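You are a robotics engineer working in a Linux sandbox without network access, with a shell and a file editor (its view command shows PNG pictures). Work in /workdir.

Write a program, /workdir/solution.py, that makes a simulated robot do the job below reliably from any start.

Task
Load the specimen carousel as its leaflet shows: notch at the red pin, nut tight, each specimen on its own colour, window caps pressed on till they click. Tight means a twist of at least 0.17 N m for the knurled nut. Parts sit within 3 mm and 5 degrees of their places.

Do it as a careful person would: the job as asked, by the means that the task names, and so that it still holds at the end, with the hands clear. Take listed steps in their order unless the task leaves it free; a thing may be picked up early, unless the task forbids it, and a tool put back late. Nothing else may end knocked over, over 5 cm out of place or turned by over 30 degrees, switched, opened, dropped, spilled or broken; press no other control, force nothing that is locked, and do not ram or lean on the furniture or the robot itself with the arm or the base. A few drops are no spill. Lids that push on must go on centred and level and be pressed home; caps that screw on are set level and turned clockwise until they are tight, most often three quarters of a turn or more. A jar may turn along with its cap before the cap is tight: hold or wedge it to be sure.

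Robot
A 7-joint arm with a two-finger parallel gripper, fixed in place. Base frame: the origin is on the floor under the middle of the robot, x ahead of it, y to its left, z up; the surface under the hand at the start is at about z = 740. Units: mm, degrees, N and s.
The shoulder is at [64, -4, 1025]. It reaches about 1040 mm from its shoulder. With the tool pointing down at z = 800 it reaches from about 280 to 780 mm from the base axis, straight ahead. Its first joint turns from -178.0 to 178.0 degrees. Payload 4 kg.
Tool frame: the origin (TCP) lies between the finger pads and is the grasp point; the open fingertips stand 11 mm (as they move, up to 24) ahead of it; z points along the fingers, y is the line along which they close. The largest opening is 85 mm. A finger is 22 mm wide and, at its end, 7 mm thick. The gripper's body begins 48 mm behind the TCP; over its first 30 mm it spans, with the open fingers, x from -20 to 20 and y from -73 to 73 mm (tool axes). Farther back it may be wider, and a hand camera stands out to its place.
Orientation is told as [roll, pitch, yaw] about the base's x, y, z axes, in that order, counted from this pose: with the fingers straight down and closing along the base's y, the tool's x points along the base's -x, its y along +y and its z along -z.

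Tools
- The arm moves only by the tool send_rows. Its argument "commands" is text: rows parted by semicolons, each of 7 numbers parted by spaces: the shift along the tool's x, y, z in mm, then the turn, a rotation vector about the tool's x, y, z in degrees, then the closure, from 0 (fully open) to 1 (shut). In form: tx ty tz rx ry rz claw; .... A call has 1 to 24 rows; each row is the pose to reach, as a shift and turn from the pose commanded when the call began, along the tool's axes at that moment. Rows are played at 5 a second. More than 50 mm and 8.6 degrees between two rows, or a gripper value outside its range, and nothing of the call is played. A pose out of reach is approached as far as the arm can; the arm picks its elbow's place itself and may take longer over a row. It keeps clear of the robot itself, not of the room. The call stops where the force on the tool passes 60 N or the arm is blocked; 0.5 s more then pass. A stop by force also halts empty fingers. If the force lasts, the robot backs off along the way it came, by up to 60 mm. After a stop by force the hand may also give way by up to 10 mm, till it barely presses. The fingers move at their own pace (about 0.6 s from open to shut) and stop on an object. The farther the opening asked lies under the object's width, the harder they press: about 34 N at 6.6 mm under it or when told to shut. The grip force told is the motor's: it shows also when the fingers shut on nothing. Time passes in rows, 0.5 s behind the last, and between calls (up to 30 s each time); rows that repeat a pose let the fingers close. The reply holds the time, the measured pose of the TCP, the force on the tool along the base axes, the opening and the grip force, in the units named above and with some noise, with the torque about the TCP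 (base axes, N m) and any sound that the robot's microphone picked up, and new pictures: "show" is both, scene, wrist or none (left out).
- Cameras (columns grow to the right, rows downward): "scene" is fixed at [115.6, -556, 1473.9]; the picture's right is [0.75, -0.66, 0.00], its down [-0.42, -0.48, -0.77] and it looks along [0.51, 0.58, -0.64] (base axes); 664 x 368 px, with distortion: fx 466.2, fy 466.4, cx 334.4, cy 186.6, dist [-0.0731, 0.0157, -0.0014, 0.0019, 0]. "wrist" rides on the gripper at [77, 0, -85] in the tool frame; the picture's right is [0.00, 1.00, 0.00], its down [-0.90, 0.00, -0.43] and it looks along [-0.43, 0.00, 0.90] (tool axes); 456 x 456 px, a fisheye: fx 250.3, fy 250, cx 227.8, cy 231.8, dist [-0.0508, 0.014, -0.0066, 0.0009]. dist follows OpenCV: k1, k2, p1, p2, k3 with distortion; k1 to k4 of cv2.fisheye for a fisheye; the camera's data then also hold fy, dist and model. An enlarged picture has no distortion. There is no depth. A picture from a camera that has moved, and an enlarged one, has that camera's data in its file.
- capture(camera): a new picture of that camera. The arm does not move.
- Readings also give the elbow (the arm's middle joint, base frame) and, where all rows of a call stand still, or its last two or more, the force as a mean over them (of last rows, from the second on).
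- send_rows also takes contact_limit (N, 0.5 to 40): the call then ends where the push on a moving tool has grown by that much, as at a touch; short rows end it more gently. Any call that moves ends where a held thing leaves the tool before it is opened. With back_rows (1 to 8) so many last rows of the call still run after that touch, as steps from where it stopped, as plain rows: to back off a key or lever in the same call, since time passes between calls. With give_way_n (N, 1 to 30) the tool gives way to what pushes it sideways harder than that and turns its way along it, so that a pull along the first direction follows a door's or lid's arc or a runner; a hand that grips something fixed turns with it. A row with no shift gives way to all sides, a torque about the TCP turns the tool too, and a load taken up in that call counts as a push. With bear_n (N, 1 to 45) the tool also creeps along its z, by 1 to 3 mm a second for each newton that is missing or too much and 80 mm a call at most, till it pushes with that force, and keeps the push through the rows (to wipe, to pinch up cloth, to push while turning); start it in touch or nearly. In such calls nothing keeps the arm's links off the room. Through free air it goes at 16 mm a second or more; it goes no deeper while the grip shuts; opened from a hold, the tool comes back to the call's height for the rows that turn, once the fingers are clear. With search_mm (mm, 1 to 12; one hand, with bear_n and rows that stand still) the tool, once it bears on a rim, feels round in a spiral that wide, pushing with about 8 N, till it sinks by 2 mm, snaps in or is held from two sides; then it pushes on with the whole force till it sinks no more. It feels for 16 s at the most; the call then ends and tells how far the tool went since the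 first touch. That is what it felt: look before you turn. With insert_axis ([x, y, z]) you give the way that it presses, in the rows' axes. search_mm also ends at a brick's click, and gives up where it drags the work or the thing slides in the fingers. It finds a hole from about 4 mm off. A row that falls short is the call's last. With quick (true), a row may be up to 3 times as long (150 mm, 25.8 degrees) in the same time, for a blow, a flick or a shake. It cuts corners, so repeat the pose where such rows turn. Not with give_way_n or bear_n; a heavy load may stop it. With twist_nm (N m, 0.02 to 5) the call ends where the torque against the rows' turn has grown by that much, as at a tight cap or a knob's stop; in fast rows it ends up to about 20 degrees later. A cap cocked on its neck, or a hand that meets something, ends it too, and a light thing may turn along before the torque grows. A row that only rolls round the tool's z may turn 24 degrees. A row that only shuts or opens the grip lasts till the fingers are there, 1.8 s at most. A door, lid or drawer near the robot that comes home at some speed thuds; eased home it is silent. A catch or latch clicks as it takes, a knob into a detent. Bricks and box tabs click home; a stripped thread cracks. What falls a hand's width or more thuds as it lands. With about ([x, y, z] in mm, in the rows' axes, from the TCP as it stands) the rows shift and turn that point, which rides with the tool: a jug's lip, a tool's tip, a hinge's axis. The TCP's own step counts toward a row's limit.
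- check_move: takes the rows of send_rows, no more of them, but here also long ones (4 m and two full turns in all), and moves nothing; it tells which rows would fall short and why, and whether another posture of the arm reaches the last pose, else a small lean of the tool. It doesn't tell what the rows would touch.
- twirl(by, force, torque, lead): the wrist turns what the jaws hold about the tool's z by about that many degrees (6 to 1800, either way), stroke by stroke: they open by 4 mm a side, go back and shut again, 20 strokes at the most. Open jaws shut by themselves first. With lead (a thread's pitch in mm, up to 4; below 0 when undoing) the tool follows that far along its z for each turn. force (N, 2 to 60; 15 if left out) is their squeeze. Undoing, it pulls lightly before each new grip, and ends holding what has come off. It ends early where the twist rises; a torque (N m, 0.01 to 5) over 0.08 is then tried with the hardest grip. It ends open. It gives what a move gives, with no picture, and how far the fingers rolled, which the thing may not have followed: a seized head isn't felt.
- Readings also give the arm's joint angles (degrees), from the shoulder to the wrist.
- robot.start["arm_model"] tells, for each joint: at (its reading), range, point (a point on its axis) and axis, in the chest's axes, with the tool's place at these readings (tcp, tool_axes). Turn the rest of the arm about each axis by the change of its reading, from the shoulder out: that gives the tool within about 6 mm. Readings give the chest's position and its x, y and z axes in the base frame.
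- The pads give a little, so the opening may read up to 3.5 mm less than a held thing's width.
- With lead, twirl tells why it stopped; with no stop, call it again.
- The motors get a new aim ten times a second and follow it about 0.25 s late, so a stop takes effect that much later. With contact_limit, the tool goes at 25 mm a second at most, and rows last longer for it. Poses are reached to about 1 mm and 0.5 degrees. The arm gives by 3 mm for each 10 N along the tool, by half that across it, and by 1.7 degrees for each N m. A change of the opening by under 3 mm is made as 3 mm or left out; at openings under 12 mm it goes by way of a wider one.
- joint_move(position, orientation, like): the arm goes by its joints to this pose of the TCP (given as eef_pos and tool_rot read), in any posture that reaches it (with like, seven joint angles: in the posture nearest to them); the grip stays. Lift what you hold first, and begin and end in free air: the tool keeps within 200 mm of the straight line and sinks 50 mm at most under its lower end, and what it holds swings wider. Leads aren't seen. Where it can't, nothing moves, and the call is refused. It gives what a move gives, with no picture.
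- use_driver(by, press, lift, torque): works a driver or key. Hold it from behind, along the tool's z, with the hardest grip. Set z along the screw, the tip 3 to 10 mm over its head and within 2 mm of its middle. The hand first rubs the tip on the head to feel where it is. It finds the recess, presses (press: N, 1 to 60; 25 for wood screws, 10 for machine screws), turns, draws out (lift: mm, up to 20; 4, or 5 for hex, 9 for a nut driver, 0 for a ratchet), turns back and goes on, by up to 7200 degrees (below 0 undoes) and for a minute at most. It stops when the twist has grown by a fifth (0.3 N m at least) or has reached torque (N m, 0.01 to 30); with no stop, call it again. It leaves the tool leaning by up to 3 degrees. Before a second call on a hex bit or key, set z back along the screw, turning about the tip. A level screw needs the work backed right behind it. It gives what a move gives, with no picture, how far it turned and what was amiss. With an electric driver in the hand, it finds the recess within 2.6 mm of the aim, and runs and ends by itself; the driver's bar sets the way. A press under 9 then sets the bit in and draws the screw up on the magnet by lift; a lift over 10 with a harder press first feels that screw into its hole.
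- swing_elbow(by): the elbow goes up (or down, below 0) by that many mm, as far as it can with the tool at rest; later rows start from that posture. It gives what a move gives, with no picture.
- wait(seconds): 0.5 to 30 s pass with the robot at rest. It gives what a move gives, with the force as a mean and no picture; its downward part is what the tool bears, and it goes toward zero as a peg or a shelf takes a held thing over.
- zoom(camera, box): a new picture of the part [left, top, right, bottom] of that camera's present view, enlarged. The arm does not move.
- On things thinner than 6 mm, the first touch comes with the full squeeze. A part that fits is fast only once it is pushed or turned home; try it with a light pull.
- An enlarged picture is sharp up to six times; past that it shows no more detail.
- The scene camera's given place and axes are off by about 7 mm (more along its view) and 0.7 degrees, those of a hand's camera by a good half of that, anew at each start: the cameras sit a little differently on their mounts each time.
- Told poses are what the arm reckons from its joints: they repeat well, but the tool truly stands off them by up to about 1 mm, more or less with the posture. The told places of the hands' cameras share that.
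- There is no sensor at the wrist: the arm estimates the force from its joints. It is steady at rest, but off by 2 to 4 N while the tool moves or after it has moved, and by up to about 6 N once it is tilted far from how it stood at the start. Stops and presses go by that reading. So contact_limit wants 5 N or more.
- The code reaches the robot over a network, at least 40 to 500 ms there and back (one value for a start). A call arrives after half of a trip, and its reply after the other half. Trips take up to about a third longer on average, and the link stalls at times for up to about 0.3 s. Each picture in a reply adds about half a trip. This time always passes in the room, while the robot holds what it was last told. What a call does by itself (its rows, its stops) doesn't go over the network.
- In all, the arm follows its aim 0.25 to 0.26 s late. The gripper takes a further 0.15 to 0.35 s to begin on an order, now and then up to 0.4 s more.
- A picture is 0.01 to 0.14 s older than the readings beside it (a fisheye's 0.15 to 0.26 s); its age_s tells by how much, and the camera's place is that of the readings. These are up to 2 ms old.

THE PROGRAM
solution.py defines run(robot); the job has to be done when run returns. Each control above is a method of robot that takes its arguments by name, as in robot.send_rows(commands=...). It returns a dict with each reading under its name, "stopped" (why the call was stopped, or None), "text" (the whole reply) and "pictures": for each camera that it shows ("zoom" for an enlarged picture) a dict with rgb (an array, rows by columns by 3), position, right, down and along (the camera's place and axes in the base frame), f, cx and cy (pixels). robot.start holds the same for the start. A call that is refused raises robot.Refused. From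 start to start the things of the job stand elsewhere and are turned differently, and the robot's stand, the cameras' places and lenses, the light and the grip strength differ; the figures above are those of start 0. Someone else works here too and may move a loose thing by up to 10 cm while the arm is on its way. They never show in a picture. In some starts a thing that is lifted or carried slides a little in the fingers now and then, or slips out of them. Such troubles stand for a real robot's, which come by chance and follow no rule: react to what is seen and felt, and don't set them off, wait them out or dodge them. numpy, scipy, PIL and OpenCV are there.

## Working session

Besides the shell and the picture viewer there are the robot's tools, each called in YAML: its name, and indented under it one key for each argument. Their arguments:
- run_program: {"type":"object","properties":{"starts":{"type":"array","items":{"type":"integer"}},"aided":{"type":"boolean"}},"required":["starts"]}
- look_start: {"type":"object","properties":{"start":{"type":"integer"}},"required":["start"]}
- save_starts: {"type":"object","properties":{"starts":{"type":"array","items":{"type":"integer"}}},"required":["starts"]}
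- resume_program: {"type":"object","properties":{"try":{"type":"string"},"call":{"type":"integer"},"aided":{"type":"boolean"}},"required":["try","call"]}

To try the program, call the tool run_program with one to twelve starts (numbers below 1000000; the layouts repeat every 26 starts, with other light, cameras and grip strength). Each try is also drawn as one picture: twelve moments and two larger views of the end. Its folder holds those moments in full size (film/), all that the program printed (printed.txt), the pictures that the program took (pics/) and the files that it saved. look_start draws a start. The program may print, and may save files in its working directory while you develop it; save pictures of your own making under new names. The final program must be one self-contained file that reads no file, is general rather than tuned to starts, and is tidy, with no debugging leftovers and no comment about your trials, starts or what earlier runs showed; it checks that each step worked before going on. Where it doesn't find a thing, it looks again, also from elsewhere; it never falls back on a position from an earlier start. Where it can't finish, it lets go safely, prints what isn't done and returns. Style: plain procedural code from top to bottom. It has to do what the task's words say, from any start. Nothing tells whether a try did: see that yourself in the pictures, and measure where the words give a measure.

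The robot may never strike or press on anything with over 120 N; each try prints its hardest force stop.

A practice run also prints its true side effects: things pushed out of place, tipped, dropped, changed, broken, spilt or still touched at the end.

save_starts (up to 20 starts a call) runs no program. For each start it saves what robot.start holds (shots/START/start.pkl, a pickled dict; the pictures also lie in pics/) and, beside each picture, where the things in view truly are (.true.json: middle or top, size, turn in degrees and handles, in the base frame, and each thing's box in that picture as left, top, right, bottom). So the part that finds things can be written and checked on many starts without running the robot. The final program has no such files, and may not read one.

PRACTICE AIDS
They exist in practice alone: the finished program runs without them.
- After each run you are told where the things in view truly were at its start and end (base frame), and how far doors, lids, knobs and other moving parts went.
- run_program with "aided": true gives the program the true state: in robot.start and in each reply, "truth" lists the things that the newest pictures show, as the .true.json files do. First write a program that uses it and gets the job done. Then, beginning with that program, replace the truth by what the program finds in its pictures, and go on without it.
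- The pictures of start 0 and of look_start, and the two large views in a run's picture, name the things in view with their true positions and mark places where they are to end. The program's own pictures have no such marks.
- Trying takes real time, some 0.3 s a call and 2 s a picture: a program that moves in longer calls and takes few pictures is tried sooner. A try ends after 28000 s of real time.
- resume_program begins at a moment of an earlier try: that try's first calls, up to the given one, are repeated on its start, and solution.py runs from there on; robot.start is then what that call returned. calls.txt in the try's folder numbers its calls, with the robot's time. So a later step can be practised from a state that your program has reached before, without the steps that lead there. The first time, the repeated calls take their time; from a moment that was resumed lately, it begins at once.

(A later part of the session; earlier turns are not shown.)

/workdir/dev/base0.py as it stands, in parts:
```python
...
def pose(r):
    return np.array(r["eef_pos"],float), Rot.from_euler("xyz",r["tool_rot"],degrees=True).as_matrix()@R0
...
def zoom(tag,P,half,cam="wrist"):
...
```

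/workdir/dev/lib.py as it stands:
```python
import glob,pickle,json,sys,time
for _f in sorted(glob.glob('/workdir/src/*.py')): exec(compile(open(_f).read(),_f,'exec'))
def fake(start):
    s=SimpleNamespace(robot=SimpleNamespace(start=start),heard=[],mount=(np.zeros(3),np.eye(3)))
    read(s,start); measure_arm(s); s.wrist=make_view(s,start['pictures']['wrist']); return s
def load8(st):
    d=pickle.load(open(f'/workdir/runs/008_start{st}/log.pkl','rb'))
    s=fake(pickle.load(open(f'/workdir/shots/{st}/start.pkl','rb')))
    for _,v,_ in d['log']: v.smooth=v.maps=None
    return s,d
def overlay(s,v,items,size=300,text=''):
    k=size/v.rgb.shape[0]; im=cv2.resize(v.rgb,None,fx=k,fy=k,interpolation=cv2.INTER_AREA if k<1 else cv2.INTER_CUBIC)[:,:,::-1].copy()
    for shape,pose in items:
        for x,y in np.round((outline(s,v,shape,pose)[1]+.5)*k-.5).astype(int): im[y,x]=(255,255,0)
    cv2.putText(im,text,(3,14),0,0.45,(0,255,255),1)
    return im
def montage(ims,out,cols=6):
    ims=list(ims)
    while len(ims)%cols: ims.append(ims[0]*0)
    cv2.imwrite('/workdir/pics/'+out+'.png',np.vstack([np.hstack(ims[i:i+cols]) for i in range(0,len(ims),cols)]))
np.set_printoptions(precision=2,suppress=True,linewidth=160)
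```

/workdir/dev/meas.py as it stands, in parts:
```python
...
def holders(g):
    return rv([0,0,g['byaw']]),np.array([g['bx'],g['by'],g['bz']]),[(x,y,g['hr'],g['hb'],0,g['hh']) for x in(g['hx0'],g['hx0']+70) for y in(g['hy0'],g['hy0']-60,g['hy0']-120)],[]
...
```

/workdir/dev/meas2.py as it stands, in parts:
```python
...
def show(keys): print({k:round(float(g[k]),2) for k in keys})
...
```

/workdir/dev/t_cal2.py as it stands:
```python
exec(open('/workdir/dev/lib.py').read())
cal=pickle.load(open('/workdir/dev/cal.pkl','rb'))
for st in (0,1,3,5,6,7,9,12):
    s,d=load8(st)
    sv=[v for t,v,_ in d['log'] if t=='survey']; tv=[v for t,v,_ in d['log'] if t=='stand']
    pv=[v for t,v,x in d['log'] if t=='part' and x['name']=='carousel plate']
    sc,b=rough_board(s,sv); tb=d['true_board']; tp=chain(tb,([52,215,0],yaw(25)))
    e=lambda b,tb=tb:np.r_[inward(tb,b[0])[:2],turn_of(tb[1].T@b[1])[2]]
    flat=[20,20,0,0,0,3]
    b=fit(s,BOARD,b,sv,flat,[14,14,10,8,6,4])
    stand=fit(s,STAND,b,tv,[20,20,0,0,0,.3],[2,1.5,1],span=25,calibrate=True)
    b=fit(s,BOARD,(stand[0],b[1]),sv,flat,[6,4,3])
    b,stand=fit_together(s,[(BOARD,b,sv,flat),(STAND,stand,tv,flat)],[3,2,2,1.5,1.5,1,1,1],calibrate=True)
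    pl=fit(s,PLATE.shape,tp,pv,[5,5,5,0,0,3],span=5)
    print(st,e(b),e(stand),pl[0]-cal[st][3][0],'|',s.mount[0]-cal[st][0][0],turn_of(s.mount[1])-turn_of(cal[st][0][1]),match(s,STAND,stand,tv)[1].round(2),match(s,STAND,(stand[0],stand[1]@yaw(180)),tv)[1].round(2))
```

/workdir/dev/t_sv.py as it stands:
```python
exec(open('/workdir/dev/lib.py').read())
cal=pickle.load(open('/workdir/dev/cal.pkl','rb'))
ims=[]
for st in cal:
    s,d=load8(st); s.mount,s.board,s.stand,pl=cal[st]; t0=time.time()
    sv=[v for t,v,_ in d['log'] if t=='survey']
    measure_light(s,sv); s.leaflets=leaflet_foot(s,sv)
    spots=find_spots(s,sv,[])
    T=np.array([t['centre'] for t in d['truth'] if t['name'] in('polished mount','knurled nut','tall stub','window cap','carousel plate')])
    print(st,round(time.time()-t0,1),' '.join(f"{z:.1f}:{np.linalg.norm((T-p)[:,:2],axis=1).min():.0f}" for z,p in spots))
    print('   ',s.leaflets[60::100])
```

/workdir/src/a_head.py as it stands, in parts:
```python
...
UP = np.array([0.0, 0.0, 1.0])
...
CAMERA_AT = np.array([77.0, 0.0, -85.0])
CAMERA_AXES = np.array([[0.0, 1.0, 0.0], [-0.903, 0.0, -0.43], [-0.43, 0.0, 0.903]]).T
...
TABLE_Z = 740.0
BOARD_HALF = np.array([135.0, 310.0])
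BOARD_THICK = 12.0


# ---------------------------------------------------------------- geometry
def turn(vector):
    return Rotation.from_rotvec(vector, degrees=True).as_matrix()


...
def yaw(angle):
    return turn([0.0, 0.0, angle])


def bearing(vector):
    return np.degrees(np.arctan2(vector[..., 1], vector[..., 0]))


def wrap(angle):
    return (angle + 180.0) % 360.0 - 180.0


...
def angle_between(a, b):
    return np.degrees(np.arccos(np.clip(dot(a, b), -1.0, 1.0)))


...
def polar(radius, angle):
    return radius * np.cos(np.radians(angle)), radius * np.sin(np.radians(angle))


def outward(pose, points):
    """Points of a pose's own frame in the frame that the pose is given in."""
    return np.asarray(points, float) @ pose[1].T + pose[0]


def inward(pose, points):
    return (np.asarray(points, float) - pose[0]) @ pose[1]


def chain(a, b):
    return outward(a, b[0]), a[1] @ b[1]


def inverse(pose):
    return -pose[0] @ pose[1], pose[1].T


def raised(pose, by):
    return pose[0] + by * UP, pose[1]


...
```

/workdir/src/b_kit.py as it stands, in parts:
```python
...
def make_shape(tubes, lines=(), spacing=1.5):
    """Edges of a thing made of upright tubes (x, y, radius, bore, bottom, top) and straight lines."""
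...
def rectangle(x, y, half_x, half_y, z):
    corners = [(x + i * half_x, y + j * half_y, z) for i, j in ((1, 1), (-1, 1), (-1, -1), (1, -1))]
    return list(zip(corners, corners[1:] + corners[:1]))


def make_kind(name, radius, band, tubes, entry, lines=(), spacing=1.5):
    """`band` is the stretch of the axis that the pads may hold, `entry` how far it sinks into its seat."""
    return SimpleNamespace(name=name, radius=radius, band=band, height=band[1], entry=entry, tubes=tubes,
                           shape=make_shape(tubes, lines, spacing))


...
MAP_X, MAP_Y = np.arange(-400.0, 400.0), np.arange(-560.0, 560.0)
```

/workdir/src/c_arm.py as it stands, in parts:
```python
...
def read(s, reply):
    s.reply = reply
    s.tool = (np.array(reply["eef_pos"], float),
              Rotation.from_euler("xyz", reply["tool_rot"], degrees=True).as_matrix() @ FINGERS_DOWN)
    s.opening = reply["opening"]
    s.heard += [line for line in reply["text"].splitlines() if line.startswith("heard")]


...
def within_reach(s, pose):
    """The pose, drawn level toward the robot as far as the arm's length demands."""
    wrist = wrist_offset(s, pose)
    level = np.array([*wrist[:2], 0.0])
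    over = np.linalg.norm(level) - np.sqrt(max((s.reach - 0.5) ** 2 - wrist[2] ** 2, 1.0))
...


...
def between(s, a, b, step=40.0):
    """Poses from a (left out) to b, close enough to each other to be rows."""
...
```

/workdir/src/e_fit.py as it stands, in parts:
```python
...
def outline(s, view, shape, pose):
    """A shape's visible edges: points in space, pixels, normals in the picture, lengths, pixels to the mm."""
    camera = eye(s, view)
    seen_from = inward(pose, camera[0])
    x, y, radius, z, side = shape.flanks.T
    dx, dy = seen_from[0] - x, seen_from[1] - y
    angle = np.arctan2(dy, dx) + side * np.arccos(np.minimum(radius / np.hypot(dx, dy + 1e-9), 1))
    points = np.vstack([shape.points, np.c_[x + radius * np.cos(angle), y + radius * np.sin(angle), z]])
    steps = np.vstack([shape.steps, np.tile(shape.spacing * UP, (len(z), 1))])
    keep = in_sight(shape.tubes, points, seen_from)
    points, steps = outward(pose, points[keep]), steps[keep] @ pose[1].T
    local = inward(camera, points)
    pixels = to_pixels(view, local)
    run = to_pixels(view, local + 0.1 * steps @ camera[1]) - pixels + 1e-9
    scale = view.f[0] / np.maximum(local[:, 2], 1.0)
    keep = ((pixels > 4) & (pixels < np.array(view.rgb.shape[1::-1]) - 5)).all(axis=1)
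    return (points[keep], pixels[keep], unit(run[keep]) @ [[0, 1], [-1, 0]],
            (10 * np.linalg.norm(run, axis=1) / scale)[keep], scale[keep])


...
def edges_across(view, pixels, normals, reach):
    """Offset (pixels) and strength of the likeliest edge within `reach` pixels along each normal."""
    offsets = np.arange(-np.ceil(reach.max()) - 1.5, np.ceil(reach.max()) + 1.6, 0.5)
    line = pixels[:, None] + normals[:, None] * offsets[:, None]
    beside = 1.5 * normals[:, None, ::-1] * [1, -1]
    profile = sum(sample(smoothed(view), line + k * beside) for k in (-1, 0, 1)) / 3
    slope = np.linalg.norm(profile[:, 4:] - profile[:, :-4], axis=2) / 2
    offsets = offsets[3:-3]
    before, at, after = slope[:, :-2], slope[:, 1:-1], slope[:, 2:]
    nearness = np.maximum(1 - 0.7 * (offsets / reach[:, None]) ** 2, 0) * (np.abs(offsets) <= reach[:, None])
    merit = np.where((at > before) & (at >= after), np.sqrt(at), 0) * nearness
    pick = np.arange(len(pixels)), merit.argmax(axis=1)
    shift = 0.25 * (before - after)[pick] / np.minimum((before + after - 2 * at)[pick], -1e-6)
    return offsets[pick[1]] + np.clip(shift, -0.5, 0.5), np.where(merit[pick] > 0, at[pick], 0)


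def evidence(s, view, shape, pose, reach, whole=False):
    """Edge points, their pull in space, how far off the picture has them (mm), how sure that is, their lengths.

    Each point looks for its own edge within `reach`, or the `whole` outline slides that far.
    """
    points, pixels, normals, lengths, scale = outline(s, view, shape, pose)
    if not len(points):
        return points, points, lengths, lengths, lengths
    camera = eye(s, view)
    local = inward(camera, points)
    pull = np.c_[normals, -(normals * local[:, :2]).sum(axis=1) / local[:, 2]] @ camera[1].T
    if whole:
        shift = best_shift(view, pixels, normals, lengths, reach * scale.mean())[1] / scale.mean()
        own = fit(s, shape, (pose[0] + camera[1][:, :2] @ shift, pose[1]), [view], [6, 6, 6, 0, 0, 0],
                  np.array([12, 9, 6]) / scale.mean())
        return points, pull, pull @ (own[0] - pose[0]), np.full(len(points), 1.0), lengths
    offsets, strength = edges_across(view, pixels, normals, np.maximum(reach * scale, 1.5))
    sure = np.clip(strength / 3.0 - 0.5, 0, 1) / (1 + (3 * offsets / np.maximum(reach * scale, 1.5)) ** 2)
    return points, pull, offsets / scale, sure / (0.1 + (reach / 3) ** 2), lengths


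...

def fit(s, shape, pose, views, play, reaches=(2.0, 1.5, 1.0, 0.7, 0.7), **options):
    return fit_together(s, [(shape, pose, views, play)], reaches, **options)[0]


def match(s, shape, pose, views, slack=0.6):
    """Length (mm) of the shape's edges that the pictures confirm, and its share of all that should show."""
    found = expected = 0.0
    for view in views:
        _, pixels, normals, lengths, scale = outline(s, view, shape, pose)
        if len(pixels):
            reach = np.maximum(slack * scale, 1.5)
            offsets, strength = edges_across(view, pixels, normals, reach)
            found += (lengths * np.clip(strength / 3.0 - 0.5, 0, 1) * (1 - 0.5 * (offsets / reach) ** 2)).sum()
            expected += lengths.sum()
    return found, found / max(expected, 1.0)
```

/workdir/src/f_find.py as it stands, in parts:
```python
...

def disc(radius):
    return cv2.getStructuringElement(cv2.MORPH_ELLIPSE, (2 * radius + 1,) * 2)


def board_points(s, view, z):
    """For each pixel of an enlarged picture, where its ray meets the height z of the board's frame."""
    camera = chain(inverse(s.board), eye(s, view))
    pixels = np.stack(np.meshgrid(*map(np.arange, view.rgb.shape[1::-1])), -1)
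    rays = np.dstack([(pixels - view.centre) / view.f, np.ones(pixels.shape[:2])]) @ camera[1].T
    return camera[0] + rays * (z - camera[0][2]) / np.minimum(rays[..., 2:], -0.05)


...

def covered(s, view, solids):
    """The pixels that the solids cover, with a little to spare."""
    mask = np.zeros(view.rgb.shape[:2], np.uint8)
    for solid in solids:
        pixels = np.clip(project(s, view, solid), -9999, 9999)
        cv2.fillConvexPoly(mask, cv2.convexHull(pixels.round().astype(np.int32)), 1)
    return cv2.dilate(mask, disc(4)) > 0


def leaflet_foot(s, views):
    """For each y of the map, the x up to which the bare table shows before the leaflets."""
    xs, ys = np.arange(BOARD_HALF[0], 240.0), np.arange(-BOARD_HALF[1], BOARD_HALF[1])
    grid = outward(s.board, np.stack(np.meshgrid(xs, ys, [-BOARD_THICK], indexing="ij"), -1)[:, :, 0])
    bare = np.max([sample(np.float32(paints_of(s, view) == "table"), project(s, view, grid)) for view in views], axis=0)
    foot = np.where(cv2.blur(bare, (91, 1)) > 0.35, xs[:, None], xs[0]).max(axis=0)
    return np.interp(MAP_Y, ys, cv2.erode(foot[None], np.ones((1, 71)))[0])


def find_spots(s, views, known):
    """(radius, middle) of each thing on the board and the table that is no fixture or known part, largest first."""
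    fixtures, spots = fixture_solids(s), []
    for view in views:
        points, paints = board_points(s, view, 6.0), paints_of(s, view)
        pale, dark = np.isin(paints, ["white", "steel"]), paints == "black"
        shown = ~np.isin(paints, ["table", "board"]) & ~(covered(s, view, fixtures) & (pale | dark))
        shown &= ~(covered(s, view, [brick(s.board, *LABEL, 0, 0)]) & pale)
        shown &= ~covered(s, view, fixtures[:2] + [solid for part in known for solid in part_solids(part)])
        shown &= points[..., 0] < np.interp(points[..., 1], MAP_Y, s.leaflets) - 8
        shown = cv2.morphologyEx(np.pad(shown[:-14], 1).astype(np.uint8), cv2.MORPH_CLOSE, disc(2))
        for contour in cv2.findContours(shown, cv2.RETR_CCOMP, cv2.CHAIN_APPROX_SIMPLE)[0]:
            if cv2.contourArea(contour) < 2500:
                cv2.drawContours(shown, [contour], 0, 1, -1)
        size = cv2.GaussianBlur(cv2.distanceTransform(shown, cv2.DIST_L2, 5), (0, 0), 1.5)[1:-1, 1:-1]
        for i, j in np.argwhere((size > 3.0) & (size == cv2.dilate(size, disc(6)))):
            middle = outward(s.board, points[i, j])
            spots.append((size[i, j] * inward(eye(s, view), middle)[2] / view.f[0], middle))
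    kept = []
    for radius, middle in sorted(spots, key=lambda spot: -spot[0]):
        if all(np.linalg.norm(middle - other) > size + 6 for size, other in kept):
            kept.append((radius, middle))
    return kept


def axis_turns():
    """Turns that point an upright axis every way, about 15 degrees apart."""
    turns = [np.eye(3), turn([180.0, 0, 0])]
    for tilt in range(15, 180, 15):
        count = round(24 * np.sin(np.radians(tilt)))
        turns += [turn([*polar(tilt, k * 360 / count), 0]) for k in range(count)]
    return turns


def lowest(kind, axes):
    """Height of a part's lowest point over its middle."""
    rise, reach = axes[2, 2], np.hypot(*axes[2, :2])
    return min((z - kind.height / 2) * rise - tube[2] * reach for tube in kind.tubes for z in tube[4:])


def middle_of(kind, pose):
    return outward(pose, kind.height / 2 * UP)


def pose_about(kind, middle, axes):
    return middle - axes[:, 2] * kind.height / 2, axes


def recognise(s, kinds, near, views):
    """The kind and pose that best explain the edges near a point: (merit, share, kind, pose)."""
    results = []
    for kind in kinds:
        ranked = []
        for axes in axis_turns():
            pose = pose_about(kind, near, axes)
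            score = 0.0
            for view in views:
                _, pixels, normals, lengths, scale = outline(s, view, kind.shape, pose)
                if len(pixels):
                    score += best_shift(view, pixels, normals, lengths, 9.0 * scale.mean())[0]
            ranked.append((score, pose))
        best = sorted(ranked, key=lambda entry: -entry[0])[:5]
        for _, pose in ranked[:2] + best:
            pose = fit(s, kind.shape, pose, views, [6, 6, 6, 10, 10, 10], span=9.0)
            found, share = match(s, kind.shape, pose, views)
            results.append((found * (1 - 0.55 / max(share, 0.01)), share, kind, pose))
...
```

```bash
cd /workdir; python - <<'E'
p='/workdir/src/e_fit.py'; t=open(p).read()
t=t.replace('''    offsets = np.arange(-np.ceil(reach.max()) - 1.5, np.ceil(reach.max()) + 1.6, 0.5)
''','''    offsets = np.arange(-reach - 1.5, reach + 1.6, 0.5)
''').replace('''    nearness = np.maximum(1 - 0.7 * (offsets / reach[:, None]) ** 2, 0) * (np.abs(offsets) <= reach[:, None])
    merit = np.where((at > before) & (at >= after), np.sqrt(at), 0) * nearness
''','''    merit = np.where((at > before) & (at >= after), np.sqrt(at), 0) * (1 - 0.7 * (offsets / reach) ** 2)
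''').replace('''np.where(merit[pick] > 0, at[pick], 0)''','''np.clip(at[pick] / 3.0 - 0.5, 0, 1) * (merit[pick] > 0)''').replace("Offset (pixels) and strength of","Offset (pixels) and clearness (0 to 1) of")
t=t.replace('''Each point looks for its own edge within `reach`, or the `whole` outline slides that far.''','''Each point looks for its own edge within `reach` pixels, or the `whole` outline slides that many mm.''')
t=t.replace('''[view], [6, 6, 6, 0, 0, 0],
                  np.array([12, 9, 6]) / scale.mean())''','''[view], [6, 6, 6, 0, 0, 0], (12, 9, 6))''')
t=t.replace('''    offsets, strength = edges_across(view, pixels, normals, np.maximum(reach * scale, 1.5))
    sure = np.clip(strength / 3.0 - 0.5, 0, 1) / (1 + (3 * offsets / np.maximum(reach * scale, 1.5)) ** 2)
    return points, pull, offsets / scale, sure / (0.1 + (reach / 3) ** 2), lengths
''','''    offsets, clear = edges_across(view, pixels, normals, reach)
    sure = clear / (1 + (3 * offsets / reach) ** 2) / (0.1 + (reach / scale / 3) ** 2)
    return points, pull, offsets / scale, sure, lengths
''')
t=t.replace("reaches=(2.0, 1.5, 1.0, 0.7, 0.7)","reaches=(12, 9, 6, 4, 4)")
t=t.replace("def match(s, shape, pose, views, slack=0.6):","def match(s, shape, pose, views, reach=4):").replace('''            reach = np.maximum(slack * scale, 1.5)
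            offsets, strength = edges_across(view, pixels, normals, reach)
            found += (lengths * np.clip(strength / 3.0 - 0.5, 0, 1) * (1''','''            offsets, clear = edges_across(view, pixels, normals, reach)
            found += (lengths * clear * (1''').replace("        _, pixels, normals, lengths, scale = outline(s, view, shape, pose)\n        if len(pixels):\n            offsets","        _, pixels, normals, lengths, _ = outline(s, view, shape, pose)\n        if len(pixels):\n            offsets")
t=t.replace('''    keep = ((pixels > 4) & (pixels < np.array(view.rgb.shape[1::-1]) - 5)).all(axis=1)
''','''    column, row = np.clip(pixels, 0, np.array(view.hidden.shape[::-1]) - 1).astype(int).T
    keep = ~view.hidden[row, column]
''')
open(p,'w').write(t)
p='/workdir/dev/t_cal2.py'; t=open(p).read()
t=t.replace("[14,14,10,8,6,4]","[20,20,14,10,8,6]").replace("[2,1.5,1],span","[6,4,3],span").replace("[6,4,3])","[9,6,4])").replace("[3,2,2,1.5,1.5,1,1,1]","[9,9,6,6,4,4,3,3]")
open(p,'w').write(t)
p='/workdir/dev/lib.py'; t=open(p).read()
t=t.replace("v.smooth=v.maps=None","v.smooth=v.maps=None; hide(s,v,finger_solids(v))")
open(p,'w').write(t)
p='/workdir/src/f_find.py'; t=open(p).read()
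a=t.index('def disc'); b=t.index('def board_points'); t=t[:a]+t[b:]
a=t.index('def covered'); b=t.index('def leaflet_foot'); t=t[:a]+t[b:]
t=t.replace("        shown &= points[..., 0] <","        shown &= ~view.hidden & (points[..., 0] <").replace("s.leaflets) - 8","s.leaflets) - 8)").replace("np.pad(shown[:-14], 1).astype","shown.astype").replace("(0, 0), 1.5)[1:-1, 1:-1]","(0, 0), 1.5)")
open(p,'w').write(t)
E
cat > src/d_cam.py <<'E'
# ---------------------------------------------------------------- cameras

def make_view(s, picture, on_hand=True):
    axes = Rotation.from_matrix(np.array([picture["right"], picture["down"], picture["along"]]).T).as_matrix()
    return SimpleNamespace(
        rgb=picture["rgb"], told=(np.array(picture["position"], float), axes), on_hand=on_hand,
        f=np.array([picture["f"], picture.get("fy", picture["f"])]), centre=np.array([picture["cx"], picture["cy"]]),
        model=picture.get("model"), dist=picture.get("dist"), tool=s.tool, opening=s.opening,
        hidden=None, smooth=None, maps=None)


def eye(s, view):
    """The camera's pose, with the hand camera's mounting error taken out."""
    return chain(view.told, s.mount) if view.on_hand else view.told


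def to_pixels(view, local):
    depth = np.maximum(local[..., 2:], 1e-3)
    flat = local[..., :2] / depth
    r = np.linalg.norm(flat, axis=-1, keepdims=True) + 1e-9
    if view.model == "fisheye":
        t = np.arctan(r)
        flat = flat / r * t * np.polyval([*view.dist[::-1], 1.0], t * t)
    elif view.model:
        flat = flat * np.polyval([view.dist[1], view.dist[0], 1.0], np.minimum(r * r, 1.5))
    return flat * view.f + view.centre


def project(s, view, points):
    return to_pixels(view, inward(eye(s, view), points))


def sample(image, pixels):
    """Interpolated values of an image at an (n, m, 2) array of pixels; 0 outside."""
    return cv2.remap(image, np.clip(pixels, -9, 3e4).astype(np.float32), None, cv2.INTER_LINEAR)


def disc(radius):
    return cv2.getStructuringElement(cv2.MORPH_ELLIPSE, (2 * radius + 1,) * 2)


def covered(s, view, solids):
    """The pixels that convex solids cover, with a little to spare."""
    mask = np.zeros(view.rgb.shape[:2], np.uint8)
    for solid in solids:
        pixels = np.clip(project(s, view, solid), -9999, 9999)
        cv2.fillConvexPoly(mask, cv2.convexHull(pixels.round().astype(np.int32)), 1)
    return cv2.dilate(mask, disc(4)) > 0


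def hide(s, view, solids):
    """Mark a picture's border, and what the solids cover in it, as not to be used."""
    view.hidden = np.pad(covered(s, view, solids)[5:-5, 5:-5], 5, constant_values=True)
    return view


def finger_solids(view):
    tip = fingertip(view.opening)
    return [brick(view.tool, 0, side * (view.opening / 2 + 7), 11, 7, tip - 45, tip) for side in (-1, 1)]


def zoom_box(s, middle, half):
    size = np.array(s.wrist.rgb.shape[1::-1])
    middle = np.clip(middle, half, size - half)
    box = [int(v) for v in (*(middle - half), *(middle + half))]
    view = make_view(s, s.robot.zoom(camera="wrist", box=box)["pictures"]["zoom"])
    return hide(s, view, finger_solids(view))


def look(s, point, radius):
    """An enlarged hand camera picture of a ball round a point."""
    local = inward(chain(chain(s.tool, (CAMERA_AT, CAMERA_AXES)), s.mount), point)
    half = int(np.clip(s.wrist.f[0] * radius / np.linalg.norm(local), 38, 125))
    return zoom_box(s, to_pixels(s.wrist, local), half)


def rough_board(s, views):
    """Match the dark board and the coloured table round it. Gives (score, pose)."""
    step = 5.0
    xs, ys = np.arange(-700, 1300, step), np.arange(-1200, 1200, step)
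    grid = np.stack(np.meshgrid(xs, ys, [TABLE_Z + BOARD_THICK], indexing="ij"), -1)[:, :, 0]
    dark, green = np.zeros((2, len(xs), len(ys)), np.float32)
    for view in views:
        flat = sample(view.rgb, project(s, view, grid)).astype(np.float32)
        tint = flat[..., 1] / (flat[..., 0] + flat[..., 2] + 1) * 2
        grey = np.ptp(flat, axis=2) < 0.25 * flat.max(axis=2)
        green = np.maximum(green, tint > 1.16)
        dark = np.maximum(dark, grey & (tint < 1.1) & (flat[..., 1] > 35) & (flat[..., 1] < 135))
    offsets = np.stack(np.meshgrid(*[np.arange(-400, 401, step)] * 2, indexing="ij"), -1)
    best = (-np.inf, None)
    for angle in np.arange(-90, 90, 1.5):
        outside = beyond_board(offsets @ yaw(angle)[:2, :2])
        inner, rim = outside < 0, (outside >= 0) & (outside < 30)
        template = (inner / inner.sum() - rim / rim.sum()).astype(np.float32) / 2
        scores = cv2.matchTemplate(dark - green, template, cv2.TM_CCORR)
        i, j = np.unravel_index(scores.argmax(), scores.shape)
        if scores[i, j] > best[0]:
            middle = grid[i, j] + [400, 400, 0]
            facing = angle if abs(wrap(angle - bearing(middle))) < 90 else wrap(angle + 180)
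            best = (scores[i, j], (middle, yaw(facing)))
    return best


E
cat > src/c_map.py <<'E'
# ---------------------------------------------------------------- keeping clear

def drum(pose, x, y, radius, bottom, top):
    rim = np.array(polar(radius, np.arange(0.0, 360.0, 12.0))).T + [x, y]
    return outward(pose, [(*point, z) for point in rim for z in (bottom, top)])


def brick(pose, x, y, half_x, half_y, bottom, top):
    return outward(pose, [(x + i * half_x, y + j * half_y, z) for i in (-1, 1) for j in (-1, 1) for z in (bottom, top)])


def part_solids(kind, pose):
    return [drum(pose, x, y, radius, bottom, top) for x, y, radius, _, bottom, top in kind.tubes if top > bottom]


def fixture_solids(s):
    """The corners of each convex piece that stands on the board: red pin, stand, fences and holders."""
    fences = [(69.5, 0, 4.5, 26), (-69.5, 0, 4.5, 26), (0, 49.5, 26, 4.5), (0, -49.5, 26, 4.5)]
    return ([drum(s.stand, 58.5, 0, 4, 14, 40), drum(s.stand, 0, 0, 4, 28, 59), drum(s.stand, 0, 0, 18, 14, 28),
             brick(s.stand, 0, 0, 65, 45, 0, 14)] + [brick(s.stand, *fence, 0, 12) for fence in fences]
            + [drum(s.board, x, y, 6, 0, 8) for x, y in HOLDERS])


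def beyond_board(points):
    """How far points of the board's frame lie outside its edge."""
    return (np.abs(points[..., :2]) - BOARD_HALF).max(axis=-1)


def relief(s, without=None):
    """A map, 1 mm to the cell, of how high everything but one part stands over the board's top."""
    heights = np.clip((MAP_X[:, None] - s.leaflets + 3) * 1.9 - BOARD_THICK, -BOARD_THICK, 260).astype(np.float32)
    solids = [solid for part in s.parts if part is not without for solid in part_solids(part.kind, part.pose)]
    for solid in [brick(s.board, 0, 0, *BOARD_HALF, -BOARD_THICK, 0)] + fixture_solids(s) + solids:
        points = inward(s.board, solid)
        hull = cv2.convexHull(np.round((points[:, 1::-1] - [MAP_Y[0], MAP_X[0]]) * 8).astype(np.int32))
        inside = cv2.fillConvexPoly(np.zeros(heights.shape, np.uint8), hull, 1, shift=3) > 0
        heights[inside] = np.maximum(heights[inside], points[:, 2].max())
    return heights


def grown(heights, margin):
    return cv2.dilate(heights, disc(margin)) + margin


def fingertip(width):
    """How far the fingertips stand ahead of the TCP at an opening."""
    return np.sqrt(57.15 ** 2 - (width / 2 - 5.7) ** 2) - 33.15


def hand_points(width):
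    """Points all over the fingers, the gripper, its camera and the wrist, in the tool's frame."""
    tip, half = fingertip(width), width / 2
    boxes = [((-11, half, tip - 38), (11, half + 7, tip), 4.0), ((-7, half + 7, tip - 38), (7, half + 13.5, tip - 6), 5.0),
             ((-14, 0, tip - 62), (14, half + 35, tip - 38), 9.0), ((-19.5, 0, -102), (19.5, 75, tip - 62), 13.0),
             ((-53, 0, -125), (99, 22, -83), 15.0), ((-40, 0, -170), (80, 46, -125), 24.0),
             ((-45, 0, -320), (45, 45, -170), 32.0)]
    points = []
    for low, high, spacing in boxes:
        ticks = [np.linspace(a, b, int((b - a) / spacing) + 2) for a, b in zip(low, high)]
        grid = np.stack(np.meshgrid(*ticks), -1).reshape(-1, 3)
        points.append(grid[((grid == low) & (grid != 0) | (grid == high)).any(axis=1)])
    return np.vstack([np.vstack(points) * [1, side, 1] for side in (-1, 1)])


def is_clear(s, heights, cloud, tools):
    """For a stack of tool poses, whether all points of the cloud are above the map."""
    points = cloud @ tools[1].transpose(0, 2, 1) @ s.board[1] + inward(s.board, tools[0])[:, None]
    i = np.clip(points[..., 0] - MAP_X[0] + 0.5, 0, len(MAP_X) - 1).astype(int)
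    j = np.clip(points[..., 1] - MAP_Y[0] + 0.5, 0, len(MAP_Y) - 1).astype(int)
    return (points[..., 2] > heights[i, j]).all(axis=1)


def stacked(poses):
    return np.array([pose[0] for pose in poses]), np.array([pose[1] for pose in poses])


E
rm src/e_map.py; sed -i 's/part_solids(part)/part_solids(part.kind, part.pose)/' src/f_find.py; python dev/t_cal2.py; python dev/t_sv.py | head -4; python - <<'E'
exec(open('/workdir/dev/lib.py').read())
print(hand_points(20).shape)
E
```

```text
0 [ 0.43 -1.11 -0.06] [-0.23 -0.82  0.01] [-0.03 -0.01 -0.14] | [0.1  0.2  0.07] [ 0.05 -0.02  0.01] 0.95 0.89
1 [ 1.24 -0.61 -0.1 ] [ 0.29 -0.24 -0.1 ] [-0.03 -0.02 -0.26] | [-0.25  0.15  0.16] [0.04 0.08 0.03] 0.95 0.89
3 [ 1.03 -1.03 -0.2 ] [ 0.01 -0.11 -0.17] [-0.01 -0.05 -0.29] | [-0.13  0.06  0.18] [0.02 0.05 0.01] 0.95 0.9
5 [ 1.74 -1.13 -0.01] [ 0.73 -1.19  0.08] [-0.25  0.03 -0.55] | [-0.17  0.29  0.24] [0.08 0.04 0.02] 0.95 0.89
6 [ 0.89  0.89 -0.02] [ 0.16  0.65 -0.01] [ 0.01  0.   -0.24] | [-0.43 -0.73  0.23] [-0.19  0.12  0.06] 0.94 0.88
7 [ 1.95 -0.85 -0.1 ] [ 0.64 -0.94  0.  ] [-0.01  0.02 -0.13] | [-0.22  0.06  0.06] [0.02 0.06 0.03] 0.94 0.89
9 [ 1.8  -0.57 -0.04] [ 0.46 -0.03 -0.05] [-0.04  0.06 -0.13] | [-0.16  0.19  0.05] [0.05 0.05 0.  ] 0.94 0.88
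12 [ 0.39  0.34 -0.07] [-0.29 -0.57 -0.07] [0.01 0.01 0.2 ] | [-0.13 -0.13 -0.09] [-0.04  0.04  0.01] 0.95 0.89
0 1.9 58.0:4 19.2:0 18.3:2 18.0:1 13.7:5 13.3:0 13.0:1 12.9:3 6.6:3 6.5:1 6.1:1 5.9:1 5.9:1 5.6:3
    [174. 174. 174. 168. 163. 161. 193. 192. 192. 192. 192.]
1 1.7 57.0:2 19.3:1 18.8:1 18.4:3 13.7:4 13.6:1 13.3:3 13.2:1 7.2:5 7.0:1 6.9:1 5.8:1 5.8:1 5.0:1
    [165. 165. 165. 162. 162. 160. 193. 193. 193. 193. 193.]
(1450, 3)
```

```bash
cd /workdir; python - <<'E'
p='/workdir/src/b_kit.py'; t=open(p).read()
a=t.index('def make_kind')
t=t[:a]+'''def axis_turns():
    """Turns that point an upright axis every way, about 15 degrees apart."""
    turns = [np.eye(3), turn([180.0, 0, 0])]
    for tilt in range(15, 180, 15):
        count = round(24 * np.sin(np.radians(tilt)))
        turns += [turn([*polar(tilt, k * 360 / count), 0]) for k in range(count)]
    return turns


def make_kind(name, width, band, entry, colours, body, tubes, lines=(), spacing=1.5, turns=None):
    """A sort of part.

    The pads hold it `width` apart, anywhere on the `band` of its axis. It sinks into its seat by `entry`.
    Its `body` is drums (x, y, radius, bottom, top); its `tubes` and `lines` are the edges as they show.
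    """
    return SimpleNamespace(name=name, width=width, band=band, height=band[1], entry=entry, colours=colours, body=body,
                           radius=max(piece[2] for piece in body), tubes=tubes, turns=turns or axis_turns(),
                           shape=make_shape(tubes, lines, spacing))


WELLS = [polar(40.0, a) for a in (60, 180, 300)]
SOCKETS = [polar(43.0, a) for a in (15, -15)] + [polar(48.0, a) for a in (105, 135, 225, 255)]
HOLDERS = [(x, y) for x in (-20.0, -90.0) for y in (-115.0, -175.0, -235.0)]
LABEL = (-123.0, 234.0, 8.0, 57.0)
NOTCH = rectangle(57.5, 0, 4.5, 5.2, 4.7)[:3]
PLATE_SEAT, NUT_SEAT, WELL_SEAT, SOCKET_SEAT, HOLDER_SEAT, THREAD = 28.0, 21.0, 5.0, 6.0, 1.0, 7.0

BOARD = make_shape([(x, y, 6.0, 1.8, 0, 8) for x, y in HOLDERS], rectangle(0, 0, *BOARD_HALF - 0.5, -0.5), 3.0)
STAND = make_shape([(0, 0, 18, 0, 14, 28), (0, 0, 2.9, 0, 28, 58), (58.5, 0, 3.9, 0, 14, 37)],
                   rectangle(0, 0, 64.55, 44.43, 13.3))
PLATE = make_kind(
    "plate", 22.0, (9.0, 21.0), 31.0, ["steel"],
    [(0, 0, 62, 0, 5), (0, 0, 11, 5, 21)] + [(*at, 14.7, 5, 10.5) for at in WELLS] + [(*at, 5.5, 5, 13) for at in SOCKETS],
    [(0, 0, 62, 0, 0, 4.7), (0, 0, 11, 3.3, 4.7, 20.6)]
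    + [tube for at in WELLS for tube in ((*at, 19.7, 0, 4.7, 4.7), (*at, 14.7, 12.7, 4.7, 10.3))]
    + [tube for at in SOCKETS for tube in ((*at, 9.15, 0, 4.7, 4.7), (*at, 5.45, 1.7, 4.7, 12.5))],
    NOTCH, 2.5, [yaw(angle) for angle in range(0, 360, 3)])
NUT = make_kind("nut", 24.0, (6.0, 16.0), 3.0, ["brass"], [(0, 0, 7, 0, 6), (0, 0, 12.1, 6, 16)],
                [(0, 0, 7, 3.25, 0, 6), (0, 0, 12.2, 3.25, 6, 15.8)])
MOUNT = make_kind("mount", 25.0, (0.0, 18.0), 5.5, ["red", "green", "black"], [(0, 0, 12.5, 0, 18)],
                  [(0, 0, 12.38, 0, 0.7, 17.55)])
CAP = make_kind("cap", 33.2, (0.0, 20.0), 18.0, ["brass"] * 3, [(0, 0, 16.7, 0, 20)],
                [(0, 0, 16.9, 14.9, 0, 19.8), (0, 0, 16.9, 10.6, 19.8, 20.2)])
STUB = make_kind("stub", 12.7, (7.5, 18.0), 7.0, ["purple", "orange", "white", "brown", "yellow", "blue"],
                 [(0, 0, 1.6, 0, 7.5), (0, 0, 6.35, 7.5, 18)],
                 [(0, 0, 1.55, 0, 0.3, 8.2), (0, 0, 6.42, 0, 8.2, 17.8), (0, 0, 4.1, 0, 17.8, 17.8)], spacing=1.0)
KINDS = [PLATE, NUT, MOUNT, CAP, STUB]
PAINTS = {"table": (104, 125, 99), "board": (79, 80, 77), "steel": (125, 121, 102), "brass": (125, 96, 36),
          "red": (135, 30, 24), "green": (40, 98, 46), "black": (36, 35, 31), "purple": (80, 57, 101),
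          "orange": (165, 82, 33), "white": (175, 168, 147), "brown": (80, 51, 30), "yellow": (165, 130, 27),
          "blue": (47, 76, 120)}


def middle_of(kind, pose):
    return outward(pose, kind.height / 2 * UP)


def pose_about(kind, middle, axes):
    return middle - axes[:, 2] * kind.height / 2, axes


def tilt_of(pose):
    return angle_between(pose[1][:, 2], UP)


'''
open(p,'w').write(t)
p='/workdir/src/a_head.py'; t=open(p).read()
t=t.replace("BOARD_THICK = 12.0\n","BOARD_THICK = 12.0\nMAP_X, MAP_Y = np.arange(-450.0, 350.0), np.arange(-580.0, 580.0)\n")
t=t.replace('''def outward(pose''','''def slanted(heading, tilt):
    """The direction that leans from the vertical by `tilt` toward `heading`."""
    return np.array([*polar(np.sin(np.radians(tilt)), heading), np.cos(np.radians(tilt))])


def ring(radius, z):
    return np.c_[(*polar(radius, np.arange(0.0, 360.0, 12.0)), np.full(30, z))]


def outward(pose''')
open(p,'w').write(t)
p='/workdir/src/c_map.py'; t=open(p).read()
t=t.replace('''    rim = np.array(polar(radius, np.arange(0.0, 360.0, 12.0))).T + [x, y]
    return outward(pose, [(*point, z) for point in rim for z in (bottom, top)])''','''    return outward(pose, np.vstack([ring(radius, bottom), ring(radius, top)]) + [x, y, 0])''')
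t=t.replace("[drum(pose, x, y, radius, bottom, top) for x, y, radius, _, bottom, top in kind.tubes if top > bottom]","[drum(pose, *piece) for piece in kind.body]")
t+='''def route(s, goal):
    """Rows that go up, across and down to a pose, as low as keeps the hand and its load well clear."""
    hand = hand_points(max(s.opening, 85.0 * (1.0 - s.claw)))
    load = part_solids(s.held.kind, inverse(s.held.hold)) if s.held else []
    known = relief(s, s.held)
    roomy = grown(np.maximum(known, 22.0), 12)
    for level in s.board[0][2] + np.arange(40.0, 301.0, 20.0):
        for back in np.outer([0.0, 50.0, 120.0], s.board[1][:, 0]):
            a, b = [within_reach(s, raised((at - back, axes), max(level - at[2], 0.0))) for at, axes in (s.aim, goal)]
            across = [within_reach(s, pose) for pose in [a] + between(s, a, b, 10.0)]
            ends = between(s, s.aim, a, 10.0) + between(s, goal, b, 10.0)
            if (is_clear(s, roomy, np.vstack([hand] + load), stacked(across)).all()
                    and is_clear(s, known, hand, stacked(ends)).all()):
                legs = [leg + leg[-1:] for leg, length in ((between(s, s.aim, a), a[0] - s.aim[0]),
                                                           (between(s, a, b, 36.0), b[0] - goal[0])) if length.any()]
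                return [within_reach(s, pose) for leg in legs for pose in leg]
    return None


'''
open(p,'w').write(t)
E
```

```text
(no output)
```

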